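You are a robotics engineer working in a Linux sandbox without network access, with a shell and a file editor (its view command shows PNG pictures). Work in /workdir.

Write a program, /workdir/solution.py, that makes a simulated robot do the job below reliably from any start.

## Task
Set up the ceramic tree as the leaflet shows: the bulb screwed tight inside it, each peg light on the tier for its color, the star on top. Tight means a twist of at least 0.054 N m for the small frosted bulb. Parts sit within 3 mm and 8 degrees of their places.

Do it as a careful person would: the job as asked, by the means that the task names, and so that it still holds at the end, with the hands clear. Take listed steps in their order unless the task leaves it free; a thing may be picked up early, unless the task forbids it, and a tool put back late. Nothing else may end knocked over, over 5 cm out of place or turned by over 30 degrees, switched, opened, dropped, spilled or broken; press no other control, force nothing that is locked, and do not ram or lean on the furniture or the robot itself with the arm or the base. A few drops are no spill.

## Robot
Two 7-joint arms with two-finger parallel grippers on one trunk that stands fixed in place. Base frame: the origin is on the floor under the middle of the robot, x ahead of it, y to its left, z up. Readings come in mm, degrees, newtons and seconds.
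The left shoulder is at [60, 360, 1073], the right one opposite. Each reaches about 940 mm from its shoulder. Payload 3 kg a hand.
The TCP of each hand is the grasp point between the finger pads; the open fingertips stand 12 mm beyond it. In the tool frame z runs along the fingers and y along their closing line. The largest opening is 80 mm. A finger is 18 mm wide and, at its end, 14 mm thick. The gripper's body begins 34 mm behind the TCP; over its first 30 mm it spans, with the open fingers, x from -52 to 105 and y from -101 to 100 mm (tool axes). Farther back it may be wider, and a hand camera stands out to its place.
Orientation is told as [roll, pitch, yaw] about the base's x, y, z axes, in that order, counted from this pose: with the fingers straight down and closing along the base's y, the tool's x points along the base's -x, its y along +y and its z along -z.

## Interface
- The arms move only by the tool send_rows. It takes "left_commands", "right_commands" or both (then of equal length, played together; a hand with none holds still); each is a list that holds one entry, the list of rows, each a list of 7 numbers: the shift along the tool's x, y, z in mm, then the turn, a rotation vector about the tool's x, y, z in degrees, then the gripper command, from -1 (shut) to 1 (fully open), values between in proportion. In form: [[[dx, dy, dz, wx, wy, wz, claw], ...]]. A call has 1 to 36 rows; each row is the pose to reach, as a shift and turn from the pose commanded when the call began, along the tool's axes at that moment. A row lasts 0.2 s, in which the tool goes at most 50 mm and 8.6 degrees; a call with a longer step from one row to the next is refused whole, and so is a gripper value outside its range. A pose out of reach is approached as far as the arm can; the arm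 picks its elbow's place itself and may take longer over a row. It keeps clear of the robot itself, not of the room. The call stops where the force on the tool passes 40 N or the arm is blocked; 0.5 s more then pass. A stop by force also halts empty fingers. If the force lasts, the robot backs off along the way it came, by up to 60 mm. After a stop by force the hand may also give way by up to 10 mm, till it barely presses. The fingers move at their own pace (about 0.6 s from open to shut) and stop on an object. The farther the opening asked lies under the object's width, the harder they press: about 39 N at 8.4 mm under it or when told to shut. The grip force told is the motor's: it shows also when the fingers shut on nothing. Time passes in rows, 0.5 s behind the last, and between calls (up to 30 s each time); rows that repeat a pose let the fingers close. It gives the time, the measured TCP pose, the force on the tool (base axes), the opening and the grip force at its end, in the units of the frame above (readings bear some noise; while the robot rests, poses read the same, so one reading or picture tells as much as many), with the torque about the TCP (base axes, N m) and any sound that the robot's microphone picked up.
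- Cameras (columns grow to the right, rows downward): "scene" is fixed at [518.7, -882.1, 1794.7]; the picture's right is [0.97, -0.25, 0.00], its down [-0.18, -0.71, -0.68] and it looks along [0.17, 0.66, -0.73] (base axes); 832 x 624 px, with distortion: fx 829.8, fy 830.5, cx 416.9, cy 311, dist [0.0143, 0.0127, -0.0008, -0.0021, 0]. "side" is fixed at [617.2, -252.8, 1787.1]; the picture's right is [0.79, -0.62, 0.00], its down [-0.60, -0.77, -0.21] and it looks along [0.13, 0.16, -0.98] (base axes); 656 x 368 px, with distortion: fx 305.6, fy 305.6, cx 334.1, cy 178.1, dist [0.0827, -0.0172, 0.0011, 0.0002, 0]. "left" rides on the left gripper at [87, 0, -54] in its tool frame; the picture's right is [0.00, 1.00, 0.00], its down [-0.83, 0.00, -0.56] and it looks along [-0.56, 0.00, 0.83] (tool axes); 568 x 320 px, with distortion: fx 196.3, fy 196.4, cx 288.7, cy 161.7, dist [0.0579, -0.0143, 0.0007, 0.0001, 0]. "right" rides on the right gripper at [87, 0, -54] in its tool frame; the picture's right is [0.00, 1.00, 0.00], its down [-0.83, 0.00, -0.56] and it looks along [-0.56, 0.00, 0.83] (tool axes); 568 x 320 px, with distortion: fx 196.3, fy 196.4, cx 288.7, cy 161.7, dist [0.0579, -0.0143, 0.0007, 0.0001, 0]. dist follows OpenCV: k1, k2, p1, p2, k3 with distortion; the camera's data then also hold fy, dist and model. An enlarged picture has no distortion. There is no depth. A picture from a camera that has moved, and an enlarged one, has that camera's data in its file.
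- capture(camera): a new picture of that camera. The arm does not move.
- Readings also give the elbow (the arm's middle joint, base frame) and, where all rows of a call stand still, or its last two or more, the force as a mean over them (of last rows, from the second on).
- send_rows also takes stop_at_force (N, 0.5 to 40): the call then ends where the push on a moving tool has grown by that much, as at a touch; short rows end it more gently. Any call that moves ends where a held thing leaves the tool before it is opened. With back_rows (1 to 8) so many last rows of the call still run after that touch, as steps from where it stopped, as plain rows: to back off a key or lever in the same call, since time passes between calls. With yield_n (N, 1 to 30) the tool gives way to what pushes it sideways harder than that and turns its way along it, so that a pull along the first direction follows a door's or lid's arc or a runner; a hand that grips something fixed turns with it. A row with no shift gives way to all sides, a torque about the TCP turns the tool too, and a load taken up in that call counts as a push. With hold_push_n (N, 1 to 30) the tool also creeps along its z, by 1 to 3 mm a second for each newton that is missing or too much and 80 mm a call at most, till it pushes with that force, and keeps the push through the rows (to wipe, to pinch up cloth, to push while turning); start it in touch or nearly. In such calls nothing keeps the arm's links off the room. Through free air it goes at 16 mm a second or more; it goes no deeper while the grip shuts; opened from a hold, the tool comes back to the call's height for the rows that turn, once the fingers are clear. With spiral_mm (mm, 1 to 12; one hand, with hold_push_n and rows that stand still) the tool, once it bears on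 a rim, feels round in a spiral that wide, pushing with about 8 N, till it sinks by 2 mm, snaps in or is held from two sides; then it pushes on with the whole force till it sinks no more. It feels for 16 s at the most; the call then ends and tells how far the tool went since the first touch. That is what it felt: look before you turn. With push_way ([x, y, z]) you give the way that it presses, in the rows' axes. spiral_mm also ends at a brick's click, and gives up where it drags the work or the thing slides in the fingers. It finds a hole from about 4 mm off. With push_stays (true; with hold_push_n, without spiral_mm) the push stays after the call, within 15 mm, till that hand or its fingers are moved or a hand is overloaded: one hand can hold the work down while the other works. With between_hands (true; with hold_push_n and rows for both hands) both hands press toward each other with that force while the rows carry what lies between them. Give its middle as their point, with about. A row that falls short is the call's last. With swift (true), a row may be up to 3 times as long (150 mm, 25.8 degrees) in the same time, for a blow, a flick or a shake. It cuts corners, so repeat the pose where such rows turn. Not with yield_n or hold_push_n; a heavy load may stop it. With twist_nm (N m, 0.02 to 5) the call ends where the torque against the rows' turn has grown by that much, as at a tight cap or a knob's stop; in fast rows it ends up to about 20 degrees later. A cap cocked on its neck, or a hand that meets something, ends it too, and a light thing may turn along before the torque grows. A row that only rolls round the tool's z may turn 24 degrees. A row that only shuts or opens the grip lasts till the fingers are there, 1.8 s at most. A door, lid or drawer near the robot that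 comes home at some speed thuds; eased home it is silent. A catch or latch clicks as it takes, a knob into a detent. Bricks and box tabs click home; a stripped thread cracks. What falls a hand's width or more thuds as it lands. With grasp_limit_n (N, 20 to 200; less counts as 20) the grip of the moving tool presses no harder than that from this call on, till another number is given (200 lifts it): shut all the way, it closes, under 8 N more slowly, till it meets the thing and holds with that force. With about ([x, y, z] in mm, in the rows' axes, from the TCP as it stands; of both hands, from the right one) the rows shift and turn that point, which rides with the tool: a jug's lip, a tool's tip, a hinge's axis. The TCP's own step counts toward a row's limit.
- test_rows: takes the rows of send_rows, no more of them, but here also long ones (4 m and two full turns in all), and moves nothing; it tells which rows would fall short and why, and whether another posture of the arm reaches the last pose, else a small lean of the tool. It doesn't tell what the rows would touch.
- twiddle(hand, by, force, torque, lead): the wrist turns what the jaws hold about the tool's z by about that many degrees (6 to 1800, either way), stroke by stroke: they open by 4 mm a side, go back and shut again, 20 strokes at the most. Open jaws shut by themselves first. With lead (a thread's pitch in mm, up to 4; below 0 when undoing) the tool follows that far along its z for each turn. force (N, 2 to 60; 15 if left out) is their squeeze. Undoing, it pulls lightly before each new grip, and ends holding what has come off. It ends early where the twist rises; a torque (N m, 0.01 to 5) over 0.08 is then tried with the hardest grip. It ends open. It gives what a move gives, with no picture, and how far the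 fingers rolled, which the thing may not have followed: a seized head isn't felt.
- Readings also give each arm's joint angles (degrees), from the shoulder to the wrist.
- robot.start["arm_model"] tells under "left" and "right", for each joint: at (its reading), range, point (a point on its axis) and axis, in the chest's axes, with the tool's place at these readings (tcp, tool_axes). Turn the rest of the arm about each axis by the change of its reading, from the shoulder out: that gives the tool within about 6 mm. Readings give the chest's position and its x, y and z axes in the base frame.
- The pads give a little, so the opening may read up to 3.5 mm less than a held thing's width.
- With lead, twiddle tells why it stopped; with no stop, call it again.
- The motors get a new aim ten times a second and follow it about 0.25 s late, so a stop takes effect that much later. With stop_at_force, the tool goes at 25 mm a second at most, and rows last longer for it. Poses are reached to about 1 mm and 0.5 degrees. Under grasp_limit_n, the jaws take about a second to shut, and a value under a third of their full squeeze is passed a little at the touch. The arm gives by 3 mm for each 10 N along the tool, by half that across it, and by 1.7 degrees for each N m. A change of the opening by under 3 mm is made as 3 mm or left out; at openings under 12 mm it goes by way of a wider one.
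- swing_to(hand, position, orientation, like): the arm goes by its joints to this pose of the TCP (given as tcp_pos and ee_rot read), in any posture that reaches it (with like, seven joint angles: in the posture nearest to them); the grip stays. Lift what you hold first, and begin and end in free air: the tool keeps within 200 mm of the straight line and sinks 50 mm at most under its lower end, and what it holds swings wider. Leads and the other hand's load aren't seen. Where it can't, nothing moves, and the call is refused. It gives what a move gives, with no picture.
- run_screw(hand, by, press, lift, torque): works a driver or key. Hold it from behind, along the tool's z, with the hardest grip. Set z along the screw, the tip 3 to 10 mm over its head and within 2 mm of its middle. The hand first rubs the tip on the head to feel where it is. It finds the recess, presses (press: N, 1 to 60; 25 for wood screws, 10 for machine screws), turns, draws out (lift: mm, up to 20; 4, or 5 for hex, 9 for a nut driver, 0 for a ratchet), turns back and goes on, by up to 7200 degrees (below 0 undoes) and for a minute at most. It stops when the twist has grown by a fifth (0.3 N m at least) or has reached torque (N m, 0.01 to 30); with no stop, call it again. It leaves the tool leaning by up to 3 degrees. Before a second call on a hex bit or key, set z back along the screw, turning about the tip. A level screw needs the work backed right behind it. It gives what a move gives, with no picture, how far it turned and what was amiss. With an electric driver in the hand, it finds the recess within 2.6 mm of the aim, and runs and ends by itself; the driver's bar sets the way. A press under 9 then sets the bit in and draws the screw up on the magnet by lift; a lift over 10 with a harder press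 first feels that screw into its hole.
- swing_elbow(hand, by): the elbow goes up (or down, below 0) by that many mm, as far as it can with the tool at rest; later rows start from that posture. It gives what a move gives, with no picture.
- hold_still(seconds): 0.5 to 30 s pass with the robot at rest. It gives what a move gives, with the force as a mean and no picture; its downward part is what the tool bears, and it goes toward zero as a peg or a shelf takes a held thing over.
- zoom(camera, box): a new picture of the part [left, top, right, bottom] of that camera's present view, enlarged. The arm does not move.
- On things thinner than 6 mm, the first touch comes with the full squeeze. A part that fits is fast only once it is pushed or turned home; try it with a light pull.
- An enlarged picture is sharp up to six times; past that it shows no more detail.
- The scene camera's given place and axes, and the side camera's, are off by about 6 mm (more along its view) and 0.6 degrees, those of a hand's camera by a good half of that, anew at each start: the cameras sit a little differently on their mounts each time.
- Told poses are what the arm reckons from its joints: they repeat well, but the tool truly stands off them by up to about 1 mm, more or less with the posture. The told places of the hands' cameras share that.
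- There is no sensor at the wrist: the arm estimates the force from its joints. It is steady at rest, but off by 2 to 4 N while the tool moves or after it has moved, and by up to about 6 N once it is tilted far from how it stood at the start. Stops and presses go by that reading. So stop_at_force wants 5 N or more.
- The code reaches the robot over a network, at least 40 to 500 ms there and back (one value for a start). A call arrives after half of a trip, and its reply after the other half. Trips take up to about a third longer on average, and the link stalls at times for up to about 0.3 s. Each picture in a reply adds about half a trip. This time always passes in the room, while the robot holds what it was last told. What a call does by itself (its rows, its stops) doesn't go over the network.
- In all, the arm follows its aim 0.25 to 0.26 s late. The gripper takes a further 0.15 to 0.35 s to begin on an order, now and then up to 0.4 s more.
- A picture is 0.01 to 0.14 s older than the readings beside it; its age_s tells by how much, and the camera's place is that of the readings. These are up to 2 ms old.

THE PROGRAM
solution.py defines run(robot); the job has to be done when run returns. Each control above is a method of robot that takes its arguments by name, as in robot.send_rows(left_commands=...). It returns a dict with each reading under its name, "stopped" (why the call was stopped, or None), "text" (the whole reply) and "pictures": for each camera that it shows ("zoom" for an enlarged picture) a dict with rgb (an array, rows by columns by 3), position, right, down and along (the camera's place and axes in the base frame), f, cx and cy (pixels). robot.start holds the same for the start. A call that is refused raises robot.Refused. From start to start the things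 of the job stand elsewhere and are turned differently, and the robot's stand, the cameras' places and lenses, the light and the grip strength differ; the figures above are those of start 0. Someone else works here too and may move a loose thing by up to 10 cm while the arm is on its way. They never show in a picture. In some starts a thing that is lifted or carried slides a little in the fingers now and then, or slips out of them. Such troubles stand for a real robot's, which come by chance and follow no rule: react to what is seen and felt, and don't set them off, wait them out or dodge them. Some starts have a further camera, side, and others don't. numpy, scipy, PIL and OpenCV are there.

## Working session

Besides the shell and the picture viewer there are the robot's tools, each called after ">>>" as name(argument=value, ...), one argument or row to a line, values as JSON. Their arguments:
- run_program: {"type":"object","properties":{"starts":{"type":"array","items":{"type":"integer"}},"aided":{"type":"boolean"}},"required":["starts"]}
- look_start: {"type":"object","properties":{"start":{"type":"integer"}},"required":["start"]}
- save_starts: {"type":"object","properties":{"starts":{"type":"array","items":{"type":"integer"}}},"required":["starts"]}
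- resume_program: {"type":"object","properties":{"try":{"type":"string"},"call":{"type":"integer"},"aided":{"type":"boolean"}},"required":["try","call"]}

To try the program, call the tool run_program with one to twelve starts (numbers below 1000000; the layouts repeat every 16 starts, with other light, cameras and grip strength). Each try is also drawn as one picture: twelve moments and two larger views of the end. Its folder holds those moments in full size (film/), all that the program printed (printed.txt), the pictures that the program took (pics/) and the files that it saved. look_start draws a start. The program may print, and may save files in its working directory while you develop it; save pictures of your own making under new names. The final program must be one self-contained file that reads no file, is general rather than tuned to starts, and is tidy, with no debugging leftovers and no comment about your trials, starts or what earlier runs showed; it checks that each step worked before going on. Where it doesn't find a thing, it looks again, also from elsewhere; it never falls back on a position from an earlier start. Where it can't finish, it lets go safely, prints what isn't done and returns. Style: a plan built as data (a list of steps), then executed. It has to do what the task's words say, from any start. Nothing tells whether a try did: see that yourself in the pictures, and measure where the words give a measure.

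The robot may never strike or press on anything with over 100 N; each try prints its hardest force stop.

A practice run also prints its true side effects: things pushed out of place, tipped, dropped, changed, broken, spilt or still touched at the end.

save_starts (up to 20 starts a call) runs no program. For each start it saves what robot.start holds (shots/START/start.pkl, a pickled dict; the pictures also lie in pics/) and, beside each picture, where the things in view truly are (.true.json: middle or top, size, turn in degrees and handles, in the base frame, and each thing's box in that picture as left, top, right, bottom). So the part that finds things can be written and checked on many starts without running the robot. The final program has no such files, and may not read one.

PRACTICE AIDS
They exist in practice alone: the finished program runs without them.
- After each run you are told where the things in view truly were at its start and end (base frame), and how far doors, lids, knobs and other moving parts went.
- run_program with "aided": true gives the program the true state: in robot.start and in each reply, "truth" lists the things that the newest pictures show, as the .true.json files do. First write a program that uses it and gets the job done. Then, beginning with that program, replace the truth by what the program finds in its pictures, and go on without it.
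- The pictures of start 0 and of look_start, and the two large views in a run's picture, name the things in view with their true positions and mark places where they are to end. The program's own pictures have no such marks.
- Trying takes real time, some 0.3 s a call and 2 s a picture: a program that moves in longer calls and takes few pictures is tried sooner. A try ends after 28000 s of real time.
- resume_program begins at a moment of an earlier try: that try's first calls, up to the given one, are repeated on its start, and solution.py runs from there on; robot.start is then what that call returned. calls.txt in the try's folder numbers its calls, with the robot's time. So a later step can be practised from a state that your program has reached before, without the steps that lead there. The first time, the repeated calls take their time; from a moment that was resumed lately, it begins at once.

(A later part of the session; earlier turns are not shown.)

```bash
cd /workdir && ls && wc -l src/* && cat mk.sh && cat src/a_geometry.py src/b_vision.py
```

```text
base.py
bench.py
d2.py
dbg.py
dump.py
ed.py
g1.py
g2.py
g3.py
g4.py
g5.py
g6.py
ik.py
lay.py
m2.py
m3.py
m4.py
mk.sh
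mkscenes.py
mock.py
mont.py
off.py
p1.py
p2.py
p3.py
p4.py
p5.py
p6.py
pics
runs
rv.py
shots
solution.py
src
st.py
start0
t1.py
t10.py
t11.py
t12.py
t13.py
t2.py
t20.py
t21.py
t22.py
t23.py
t24.py
t25.py
t26.py
t27.py
t28.py
t29.py
t3.py
t30.py
t31.py
t32.py
t33.py
t34.py
t35.py
t36.py
t37.py
t4.py
t5.py
t6.py
t7.py
t8.py
t9.py
tmp
tr.sh
v0.py
x1.py
   280 src/a_geometry.py
   301 src/b_vision.py
   263 src/c_search.py
   185 src/d_arms.py
   183 src/e_plan.py
   312 src/f_scene.py
   555 src/g_job.py
  2079 total
#!/bin/bash
cd /workdir; if [ "$1" = clean ]; then cat src/*.py > solution.py; else cat src/*.py dbg.py > solution.py; fi; wc -l solution.py
"""Sets up the ceramic tree: bulb into the stand, tree on the stand, peg lights by colour, star on top.

Everything is found with the two hand cameras.  Lengths are in mm, angles in degrees, poses are 4 x 4 matrices.
"""
import itertools
from contextlib import contextmanager, suppress
from dataclasses import dataclass

import cv2
import numpy as np
from numpy.linalg import inv, norm
from scipy import ndimage
from scipy.spatial import cKDTree
from scipy.spatial.distance import cdist
from scipy.spatial.transform import Rotation


# ------------------------------------------------------------------------------------------------ geometry

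UP = np.array([0.0, 0.0, 1.0])
FINGERS_DOWN = np.diag([-1.0, 1.0, -1.0, 1.0])


def frame(position=(0, 0, 0), roll=0.0, pitch=0.0, yaw=0.0):
    pose = np.eye(4)
    pose[:3, :3] = Rotation.from_euler("xyz", [roll, pitch, yaw], degrees=True).as_matrix()
    pose[:3, 3] = position
    return pose


def tool_frame(position, orientation=(0, 0, 0)):
    """The tool pose for a position and an orientation as the robot tells them."""
    return frame(position, *orientation) @ FINGERS_DOWN


def orientation_of(tool):
    return Rotation.from_matrix((tool @ FINGERS_DOWN)[..., :3, :3]).as_euler("xyz", degrees=True)


def place_of(pose):
    return pose[..., :3, 3]


def axis_of(pose):
    return pose[..., :3, 2]


def tilt_of(pose):
    return np.degrees(np.arccos(np.clip(pose[..., 2, 2], -1, 1)))


def yaw_of(pose):
    return bearing(pose[..., :3, 0])


def bearing(vector):
    return np.degrees(np.arctan2(vector[..., 1], vector[..., 0]))


def wrapped(angle, period=360.0):
    return (angle + period / 2) % period - period / 2


def unit(vectors):
    return vectors / np.maximum(norm(vectors, axis=-1, keepdims=True), 1e-9)


def carry(pose, points):
    """Points given in the frame `pose`, told in the frame that `pose` is given in."""
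    return np.asarray(points, float) @ np.swapaxes(pose[..., :3, :3], -1, -2) + (
        place_of(pose) if pose.ndim == 2 else place_of(pose)[..., None, :])


def shifted(pose, offset):
    pose = pose.copy()
    pose[..., :3, 3] += offset
    return pose


def backed(tools, back=0.0, rise=0.0, out=0.0):
    """Tool poses drawn back along the fingers, raised, and drawn out by the level part of a way along the fingers."""
    return shifted(tools, rise * UP - axis_of(tools) * [back + out, back + out, back])


def apart(poses, pose):
    """How far poses are from another one: in mm and in degrees."""
    cosine = (np.sum(poses[..., :3, :3] * pose[:3, :3], axis=(-1, -2)) - 1) / 2
    return norm(place_of(poses) - place_of(pose), axis=-1), np.degrees(np.arccos(np.clip(cosine, -1, 1)))


def elevation(vector):
    return np.degrees(np.arcsin(unit(vector)[..., 2]))


def lattice(*spans):
    """All points of a grid; each span is (half width, step)."""
    return np.array(list(itertools.product(*(np.arange(-half, half + 0.01, step) for half, step in spans))))


SPINS = np.array([frame(yaw=angle) for angle in range(0, 360, 15)])


def ring(radius, height, count, phase=0.0):
    angles = np.radians(phase + np.arange(count) * 360 / count)
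    return np.c_[radius * np.cos(angles), radius * np.sin(angles), np.full(count, float(height))]


def lathe(*profile):
    """The points of a round piece with the given (height, radius) profile."""
    return np.vstack([ring(radius, height, 24) for height, radius in profile])


def block(low, high):
    return np.array(list(itertools.product(*zip(low, high))), float)


def balls_at(points, radius):
    points = np.atleast_2d(points)
    return np.c_[points, np.broadcast_to(radius, len(points))]


def ball_ring(radius, height, size):
    return balls_at(ring(radius, height, int(np.ceil(2 * np.pi * radius / size))), size)


def lowest_point(poses, balls):
    return np.min(carry(poses, balls[:, :3])[..., 2] - balls[:, 3], axis=-1)


def ball_row(*profile):
    return np.array([[0, 0, height, radius] for height, radius in profile], float)


# ------------------------------------------------------------------------------------------------ the kit

@dataclass
class Shape:
    """A part in its own frame: the origin is at its foot, z runs up its axis."""
    pieces: list    # (colour, points of a convex piece): what it looks like
    cores: list     # (colour, balls inside it): what to search for
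    balls: np.ndarray   # balls that fill it: what to keep clear of
    middle: float   # the height of its thickest place
    lookalikes: tuple = ()      # turns after which it looks much the same from afar


@dataclass
class Tier:
    """A white star-shaped rim of the tree with the holes that stand on its tips."""
    colour: str
    holes: int
    tips: int
    phase: float
    tip_radius: float
    notch_radius: float
    height: float
    hole_radius: float
    hole_height: float

    def rim(self, angles):
        """The line where the green glaze meets the white rim."""
        from_tip = np.abs(wrapped(angles - self.phase, 360 / self.tips)) * self.tips / 180
        share = np.interp(from_tip, np.linspace(0, 1, 6), [1, 0.78, 0.49, 0.232, 0.058, 0])
        radius = self.notch_radius + share * (self.tip_radius - self.notch_radius)
        turn = np.radians(angles)
        return np.c_[radius * np.cos(turn), radius * np.sin(turn), np.full(len(turn), self.height)]

    def mouths(self):
        return ring(self.hole_radius, self.hole_height, self.holes, self.phase)


TIERS = [
    Tier("red", 5, 10, 54, 83.6, 66.9, 29.1, 78.2, 37.4),
    Tier("yellow", 4, 8, 45, 63.7, 50.9, 75.0, 58.0, 83.7),
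    Tier("blue", 3, 6, 30, 44.8, 35.7, 118.9, 39.1, 127.7),
    Tier("star", 1, 6, 30, 25.7, 21.5, 159.9, 0.0, 196.7),
]
PEG_COLOURS = ("red", "yellow", "blue")
BIG_PARTS = ("stand", "tree")
STEM = 11.0             # how deep a peg or the star sinks into its hole
TREE_SEAT = 34.0        # the tree's foot above the stand's
RIM_TOP, SOCKET_TOP = 42.5, 48.0
BULB_LOOSE = 42.0       # the bulb's foot above the stand's before and after it is screwed in
BULB_HOME = 34.0
BULB_LEAD = 2.6
BULB_TWIST = 0.054
STAND_DOTS = ring(55.3, 20.5, 12)
BOARD_LOW, BOARD_HIGH = 9.0, 22.5


def peg_shape(colour):
    balls = ball_row((2.4, 2.4), (6, 2.4), (9.5, 2.4), (15, 5.6), (18, 5.9), (22, 5.8), (26, 5.0), (30, 4.2),
                     (34, 2.6), (37.5, 1.4))
    stem = lathe((0, 1.4), (1, 2.4), (11, 2.4))
    body = lathe((11, 4.9), (14, 5.8), (22, 5.9), (30.5, 4.3), (39, 0.9))
    return Shape([(colour, stem), (colour, body)], [(colour, balls[1:9] * [1, 1, 1, 0.85])], balls, 19.0,
                 (frame(39 * UP, roll=180),))


def bulb_shape():
    base = ball_row((5, 5), (8.5, 5.7), (12, 5.7))
    glass = ball_row((20, 7), (26, 10), (31, 11), (36, 10.7), (42, 8), (48, 5))
    pieces = [("brass", lathe((1, 2.5), (4.3, 5.6), (15.7, 5.6))),
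              ("white", lathe((16, 5.8), (25, 11), (37, 11), (52, 4.7), (53, 3.2)))]
    cores = [("white", glass * [1, 1, 1, 0.7]), ("brass", base * [1, 1, 1, 0.6])]
    return Shape(pieces, cores, np.vstack([base, glass]), 31.0)


def star_shape():
    middle, side = 37.2 * UP, np.array([0, 1, 0])
    tips, notches = ring(21, 0, 5, 90)[:, [0, 2, 1]], ring(10, 0, 5, 54)[:, [0, 2, 1]]
    pieces = []
    for k, tip in enumerate(tips):
        arm = np.array([tip, tip * 0.93, notches[k], notches[(k + 1) % 5], [0, 0, 0]])
        half = np.outer([3.2, 3.75, 3.75, 3.75, 3.75], side)
        pieces.append(("yellow", middle + np.vstack([arm + half, arm - half])))
    pieces += [("yellow", lathe(*profile)) for profile in
               ([(0, 1.4), (1, 2.4), (11, 2.4)], [(11, 6), (14, 6)], [(14, 4), (28, 4)])]
    inner = balls_at(middle + np.vstack([tips * 0.3, tips * 0.6]), 4.0)
    balls = np.vstack([inner, balls_at(middle + tips * 0.85, 4.0), ball_row((5, 2.4), (13, 6), (20, 4), (26, 4))])
    cores = [("yellow", np.vstack([ball_row((37.2, 4)), inner]) * [1, 1, 1, 0.7])]
    return Shape(pieces, cores, balls, 37.2, [frame(middle, pitch=72 * k) @ frame(-middle) for k in range(1, 5)])


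def stand_shape():
    pieces = [("black", lathe((34, 11), (SOCKET_TOP, 11))), ("white", lathe((0, 66), (12, 66), (RIM_TOP, 44.5)))]
    balls = [ball_ring(*row) for row in
             ((59, 7, 7), (42, 9, 9), (24, 9, 9), (6, 9, 9), (50, 18, 8),
             (41.2, 31, 4), (41.2, 39, 3.5), (31, 27, 7), (19, 27, 7), (6, 43, 5))]
    return Shape(pieces, [], np.vstack(balls), 41.0)


def tree_shape():
    pieces, balls = [], []
    for tier, above in zip(TIERS, [66.0, 110.0, 152.0, 185.0]):
        rim = tier.rim(tier.phase + np.arange(tier.tips * 8) * 45 / tier.tips)
        pieces.append(("green", np.vstack([rim, rim * [1.05, 1.05, 1] - 7 * UP, ring(tier.notch_radius / 2, above, 12)])))
        balls.append(balls_at(rim - 4 * UP, 4.5))
        balls += [balls_at(rim[::2] * [share, share, 1] + rise * UP, 6.0) for share, rise in ((0.8, 4), (0.62, 15))]
        if tier.hole_radius:
            balls += [balls_at(tier.mouths() - sink * UP, 6.5) for sink in (5, 9)]
    pieces += [("green", lathe((0, 36.5), (25, 36.5))), ("green", lathe((184, 9), (197, 9)))]
    balls += [ball_ring(30, 8, 7), ball_ring(5, 193, 4), ball_row((187, 9))]
    return Shape(pieces, [], np.vstack(balls), 80.0)


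SHAPES = {**{colour: peg_shape(colour) for colour in PEG_COLOURS},
          "bulb": bulb_shape(), "star": star_shape(), "stand": stand_shape(), "tree": tree_shape()}


@dataclass(eq=False)
class Part:
    kind: str
    pose: np.ndarray
    base: "Part" = None     # the part that it has been set into
    examined: bool = False  # whether it was looked at closely where it is now

    @property
    def shape(self):
        return SHAPES[self.kind]

    @property
    def middle(self):
        return carry(self.pose, self.shape.middle * UP)

    @property
    def upright(self):
        return tilt_of(self.pose) < 12

    def balls(self):
        return balls_at(carry(self.pose, self.shape.balls[:, :3]), self.shape.balls[:, 3])

    def lowest(self):
        return lowest_point(self.pose, self.shape.balls)

    def hulls(self):
        return [carry(self.pose, points) for _, points in self.shape.pieces]


def hulls_of(parts):
    return [hull for part in parts for hull in part.hulls()]


# ------------------------------------------------------------------------------------------------ pictures

class View:
    """An undistorted picture with the pose of its camera (x right, y down, z along) and of the tool."""

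    def __init__(self, picture, camera, tool, gain, opening, load=()):
        self.rgb = picture["rgb"].astype(np.float32) * gain
        self.f, self.centre = picture["f"], np.array([picture["cx"], picture["cy"]]) - 0.5
        self.camera, self.tool, self.opening, self.load = camera, tool, opening, list(load)
        self.size = self.rgb.shape[:2]
        self.cache = {}

    @property
    def eye(self):
        return place_of(self.camera)

    def project(self, points):
        local = (points - self.eye) @ self.camera[:3, :3]
        return local[..., :2] / np.maximum(local[..., 2:], 1.0) * self.f + self.centre

    def scale(self, points):
        """Pixels per mm at these points."""
        return self.f / np.maximum((points - self.eye) @ self.camera[:3, 2], 1.0)

    def rays(self, pixels):
        return np.c_[(pixels - self.centre) / self.f, np.ones(len(pixels))] @ self.camera[:3, :3].T

    @staticmethod
    def sample(image, pixels):
        return ndimage.map_coordinates(image, [pixels[..., 1], pixels[..., 0]], np.float32, order=1, cval=np.nan)

    def stencil(self, hulls, grow=0):
        """Where these convex pieces lie in the picture."""
        mask = np.zeros(self.size, np.uint8)
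        for points in hulls:
            pixels = np.clip(self.project(points[self.scale(points) < self.f / 5]), -8000, 8000)
            if len(pixels):
                cv2.fillConvexPoly(mask, cv2.convexHull(np.round(pixels * 8).astype(np.int32)), 1, shift=3)
        return cv2.dilate(mask, np.ones((2 * grow + 1,) * 2, np.uint8))

    def fingers(self):
        inner = self.opening / 2
        boxes = [((-9, inner + 1, -6), (9, inner + 14, 10)), ((-11, inner + 9, -34), (11, inner + 26, -6))]
        return [carry(self.tool, block(low, high) * [1, side, 1]) for low, high in boxes for side in (-1, 1)]

    def contrast(self, colour):
        """A picture that is bright where things have this colour."""
        if colour not in self.cache:
            self.cache[colour] = self.rgb @ np.array(CONTRASTS[colour], np.float32)
        return self.cache[colour]

    def mask(self, colour):
        if "masks" not in self.cache:
            self.cache["masks"] = colour_masks(self.rgb)
        return self.cache["masks"][colour]

    def thickness(self, colour):
        """For each pixel, how deep it lies inside a patch of this colour."""
        if (colour, "thickness") not in self.cache:
            mask = cv2.morphologyEx(self.mask(colour).astype(np.uint8), cv2.MORPH_CLOSE, np.ones((3, 3), np.uint8))
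            if colour != "white":
                mask = ndimage.binary_fill_holes(mask).astype(np.uint8)
            self.cache[colour, "thickness"] = cv2.distanceTransform(mask, cv2.DIST_L2, 5)
        return self.cache[colour, "thickness"]


CONTRASTS = {"red": (1, -0.8, -0.2), "yellow": (0.5, 0.5, -1), "brass": (0.6, 0.4, -1), "blue": (-0.8, -0.2, 1),
             "white": (0.2, 0.3, 0.5), "black": (-0.3, -0.4, -0.3), "rim": (1, -0.6, 0.6)}


def table_colour(rgb):
    """The commonest near-grey colour of a picture."""
    pixels = rgb.reshape(-1, 3)
    top = pixels.max(1)
    return np.median(pixels[top - pixels.min(1) <= 0.2 * top], axis=0)


def colour_masks(rgb):
    """Colour classes of a picture whose gain makes the table grey, at a level near 1."""
    hue, saturation, value = cv2.split(cv2.cvtColor(cv2.GaussianBlur(rgb, (0, 0), 0.7), cv2.COLOR_RGB2HSV))
    pale = saturation < 0.13
    level = np.clip(np.median(value[pale]), 0.7, 1.3) if pale.any() else 1.0

    def near(middle, width):
        return np.abs(wrapped(hue - middle)) < width

    return {"red": near(357, 15) & (saturation > 0.42) & (value > 0.25),
            "yellow": (near(47, 11) & (saturation > 0.55) | near(51, 9) & (saturation > 0.38)) & (value > 0.4),
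            "brass": near(44, 12) & (saturation > 0.5) | near(48, 8) & (saturation > 0.33),
            "blue": near(225, 22) & (saturation > 0.38) & (value > 0.25),
            "green": near(140, 35) & (saturation > 0.25),
            "wood": near(31, 11) & (saturation > 0.22) & (saturation < 0.65),
            "white": (saturation < 0.2) & (value > 1.14 * level),
            "black": (value < 0.62 * level) & (saturation < 0.4),
            "table": (saturation < 0.1) & (np.abs(value / level - 0.95) < 0.35)}


# ------------------------------------------------------------------------------------------------ fitting

def line_edges(view, colour, points, along, inward):
    """Edge samples on a line; `inward` points to the side that has the colour."""
    pixels = view.project(points)
    normals = unit(view.project(points + along) - pixels)[:, ::-1] * [1, -1]
    normals *= -np.sign(np.sum((view.project(points + inward) - pixels) * normals, axis=1))[:, None]
    return colour, points, normals


def outline_edges(view, part, ignored, sunk):
    """Edge samples along the outline of a part, but for its stem if that is sunk in a hole."""
    hulls = part.hulls()
    own = view.stencil(hulls)
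    for (colour, _), hull in zip(part.shape.pieces, hulls):
        pixels = view.project(hull)
        corners = cv2.convexHull(pixels.astype(np.float32), returnPoints=False)[:, 0]
        corners = np.r_[corners, corners[0]]
        sides = np.diff(pixels[corners], axis=0)
        run = np.r_[0, np.cumsum(norm(sides, axis=1))]
        stations = np.linspace(0, run[-1], int(np.clip(run[-1] / 2, 8, 120)), endpoint=False)
        points = np.transpose([np.interp(stations, run, values) for values in hull[corners].T])
        normals = unit(sides[np.searchsorted(run, stations, "right") - 1])[:, ::-1] * [1, -1]
        seen = view.sample(own | ignored, view.project(points) + 2.5 * normals) == 0
        if sunk:
            seen &= (points - place_of(part.pose)) @ axis_of(part.pose) > STEM - 0.5
        yield colour, points[seen], normals[seen]


def rim_edges(view, tree, ignored):
    """Edge samples along the visible stretches of the tree's rims."""
    posts = [carry(tree.pose, mouth + lathe((-11, 7.5), (1, 7.5))) for tier in TIERS[:3] for mouth in tier.mouths()]
    hidden = ignored | view.stencil(posts)
    for tier, hull in reversed(list(zip(TIERS, tree.hulls()))):
        angles = np.linspace(0.3, 360.3, tier.tips * 22, endpoint=False)
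        points = carry(tree.pose, tier.rim(angles))
        along = unit(carry(tree.pose, tier.rim(angles + 0.2)) - points)
        outward, up = np.cross(along, axis_of(tree.pose)), axis_of(tree.pose)
        seen = np.sum((outward + up) * unit(view.eye - points), axis=1) > 0.4
        seen &= view.sample(hidden, view.project(points)) == 0
        yield line_edges(view, "rim", points[seen], along[seen], (outward - up)[seen])
        hidden = hidden | view.stencil([hull], 2)


def stand_edges(view, stand, ignored):
    """Edge samples round the socket and round those of the red dots that face the camera."""
    def shown(colour, points, along, inward, wanted=True):
        seen = wanted & (view.sample(ignored, view.project(points)) == 0)
        return line_edges(view, colour, *(np.broadcast_to(values, points.shape)[seen] for values in (points, along, inward)))

    up = axis_of(stand)
    facing = stand @ frame(yaw=bearing(carry(inv(stand), view.eye)))
    ways = ring(1, 0, 60, -60)[:21] @ facing[:3, :3].T
    slope = np.tan(np.radians(elevation(carry(inv(stand), view.eye) - RIM_TOP * UP)))
    yield shown("black", carry(stand, 34.4 * UP) + 11 * ways, np.cross(up, ways), up, slope > 0.42)
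    yield shown("black", carry(stand, (SOCKET_TOP - 0.3) * UP) - 10.7 * ways, np.cross(up, ways), ways - up)
    for side in (-1, 1):
        points = np.linspace((1, 11 * side, 35), (1, 11 * side, SOCKET_TOP - 1.5), 15)
        yield shown("black", carry(facing, points), up, -side * facing[:3, 1], points[:, 2] > RIM_TOP + 1.5 - 36 * slope)
    for dot in carry(stand, STAND_DOTS):
        outward, sight = unit(dot - carry(stand, -20 * UP)), unit(view.eye - dot)
        ways = unit(np.cross(sight, ring(1, 0, 16) @ view.camera[:3, :3].T))
        yield shown("red", dot + 2.6 * ways, np.cross(sight, ways), -ways, (ways @ outward > -0.3) & (outward @ sight > 0.1))


PAD_LINES = [((8.75, 3, 9.82), (8.75, 8, 9.82), (0, 0, -1)), ((8.75, 9.15, -4), (8.75, 9.15, 8), (0, -1, 0)),
             ((7, 7.64, -5.8), (-7, 7.64, -5.8), (0, -1, 0)), ((-8.75, 2, -5.18), (-8.75, 7, -5.18), (0, 0, 1))]


def pad_edges(view, tool):
    """Edge samples along the black finger pads."""
    for (start, end, inward), side in itertools.product(PAD_LINES, (-1, 1)):
        mirror = np.array([1, side, 1])
        points = carry(tool, (np.linspace(start, end, 16) + [0, view.opening / 2, 0]) * mirror)
        yield line_edges(view, "black", points, unit(points[1] - points[0]), tool[:3, :3] @ (inward * mirror))


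def trace(view, colour, points, normals, reach):
    """For each edge sample, the plane through the eye in which the nearest strong edge lies, and its strength."""
    pixels = view.project(points)
    span = np.ceil(max(2.0, reach * np.median(view.scale(points))))
    steps = np.arange(-span - 1.5, span + 1.6, 0.5)
    profile = view.sample(view.contrast(colour), pixels[:, None] + normals[:, None] * steps[:, None])
    fall, steps = np.nan_to_num(profile[:, :-4] - profile[:, 4:]), steps[2:-2]
    if colour == "white":
        fall = np.abs(fall)
    best = np.clip(np.argmax(fall * (1 - 0.4 * (steps / steps[-1]) ** 2), axis=1), 1, len(steps) - 2)
    before, peak, after = (fall[np.arange(len(best)), best + k] for k in (-1, 0, 1))
    offset = steps[best] + np.clip((before - after) / np.minimum(before - 2 * peak + after, -1e-6), -2, 2) / 4
    across = np.sum(((pixels - view.centre) + normals * offset[:, None]) * normals, axis=1) / view.f
    planes = unit(np.c_[normals, -across]) @ view.camera[:3, :3].T
    return planes, np.clip(peak / 0.08 - 0.5, 0, 1)


def fit_edges(views, edges, guess, pivot, play, reach, axes):
    """Moves a pose till its edges lie on those of the pictures.

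    `play` holds the expected errors of the guess: three shifts and three turns about `pivot`, along `axes`.
    Returns the pose and the share of the edge samples that agree with it.
    """
    spread = np.r_[play[:3], np.radians(play[3:]), 0.5]
    change, pose, agreed = np.zeros(7), guess, 0.0
    for reach in np.geomspace(reach, 0.8, 5):
        found = [(points, *trace(view, colour, points, normals, reach), np.tile(view.eye, (len(points), 1)),
                  1 / view.scale(points))
                 for view in views for colour, points, normals in edges(view, pose) if len(points)]
        if not found:
            return guess, 0.0
        points, planes, strength, eyes, pixel = (np.concatenate(column) for column in zip(*found))
        local = carry(inv(pose), points)
        noise = np.hypot(0.1, 0.4 * pixel)
        for _ in range(4):
            points = carry(pose, local)
            miss = np.sum(planes * (points - eyes), axis=1) + change[6] * pixel
            arms = points - pivot - axes @ change[:3]
            slope = np.c_[planes @ axes, np.cross(arms, planes) @ axes, pixel] * spread
            weight = strength / (1 + (miss / np.maximum(reach / 3, noise)) ** 2) / noise ** 2
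            weight *= min(1.0, 40 * len(views) / len(miss))
            change += spread * np.linalg.solve(slope.T @ (slope * weight[:, None]) + np.eye(7),
                                               -slope.T @ (weight * miss) - change / np.maximum(spread, 1e-9))
            motion = frame(pivot + axes @ change[:3])
            motion[:3, :3] = Rotation.from_rotvec(axes @ change[3:6]).as_matrix()
            pose = motion @ shifted(guess, -pivot)
        agreed = np.mean(strength * (np.abs(miss) < 3 * noise))
    return pose, agreed


def edges_of(part, views, others=(), held=False, sunk=False):
    """The function that gives the part's edges in a view at a pose."""
    def in_the_way(view):
        nearer = [other for other in others if other not in (part, part.base) and (
            other.kind == part.kind or other.base is part or view.scale(other.middle) > view.scale(part.middle))]
        return view.stencil(hulls_of(nearer) + view.fingers() + ([] if held else view.load), 2)

    ignored = {view: in_the_way(view) for view in views}
    if part.kind == "tree":
        return lambda view, pose: rim_edges(view, Part("tree", pose), ignored[view])
    if part.kind == "stand":
        return lambda view, pose: stand_edges(view, pose, ignored[view])
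    return lambda view, pose: outline_edges(view, Part(part.kind, pose), ignored[view], sunk)


@dataclass
class Guess:
    """Where a fit begins.  The play is along the part's own axes, for a held part along the tool's."""
    pose: np.ndarray
    play: tuple
    reach: float
    handicap: float = 0.0


def fit_part(views, part, guesses, others=(), held=False, sunk=False):
    """The part's pose as the pictures show it, and how well they agree."""
    edges, fits = edges_of(part, views, others, held, sunk), []
    for guess in guesses:
        pose, agreed = fit_edges(views, edges, guess.pose, carry(guess.pose, part.shape.middle * UP),
                                 np.array(guess.play, float), guess.reach, (views[0].tool if held else guess.pose)[:3, :3])
        fits.append((agreed - guess.handicap, pose, agreed))
    return max(fits, key=lambda fit: fit[0])[1:]


def resting_guesses(part, play, reach):
    pose, shifts = part.pose, (play, play, play)
    if part.kind == "stand":
        return [Guess(pose @ frame(yaw=turn), (play, play, min(play, 1.5), 0, 0, 2), reach, abs(turn) / 200)
                for turn in (0, 6, -6, 12, -12)]
    if part.kind == "tree":
        return [Guess(pose, (*shifts, lean, lean, play), reach, handicap) for lean, handicap in ((0.2, 0), (3, 0.1))]
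    twist = 2 * play * (part.kind == "star")
    if part.upright:
        leans = ((0, 0),) if part.base else ((0, 0), (10, 0.15))
        return [Guess(pose, (*shifts, lean, lean, twist), reach, handicap) for lean, handicap in leans]
    others = [pose @ turn for turn in part.shape.lookalikes if not part.examined and tilt_of(pose @ turn) < 125]
    return [Guess(option, (*shifts, 3 * play, 3 * play, twist), reach) for option in (pose, *others)]


def fit_resting(views, part, others, table, play, reach, like=None):
    """The fit for a part that rests on something, within about `play` mm of where it, or else `like`, is."""
    like = like or part
    sunk = tilt_of(like.pose) < 25 and like.pose[2, 3] > table + 5
    return fit_part(views, part, resting_guesses(like, play, reach), others, sunk=sunk)


def best_shift(views, edges, pose, offsets, gap):
    """Of the given shifts of a pose, the one whose edges meet the most contrast: (score, shifted pose)."""
    score = np.zeros(len(offsets))
    for view in views:
        for colour, points, normals in edges(view, pose):
            pixels, image = view.project(points + offsets[:, None]), view.contrast(colour)
            step = normals * gap * view.scale(points)[:, None]
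            fall = view.sample(image, pixels - step) - view.sample(image, pixels + step)
            score += np.tanh(np.nan_to_num(fall) / 0.6).sum(1)
    return score.max(), shifted(pose, offsets[np.argmax(score)])


def true_mount(view):
    """The camera's pose on the tool, from where the picture shows the finger pads, and how well they agree."""
    sight = unit(place_of(view.tool) - view.eye)
    axes = np.array([view.tool[:3, 1], np.cross(sight, view.tool[:3, 1]), sight])
    _, tool = best_shift([view], pad_edges, view.tool, lattice((9, 0.6), (9, 0.6), (12, 2)) @ axes, 0.6)
    tool, agreed = fit_edges([view], pad_edges, tool, view.eye, np.array([3, 3, 3, 0.22, 0.22, 0.22]), 1.5, axes.T)
    return inv(tool) @ view.camera, agreed
```

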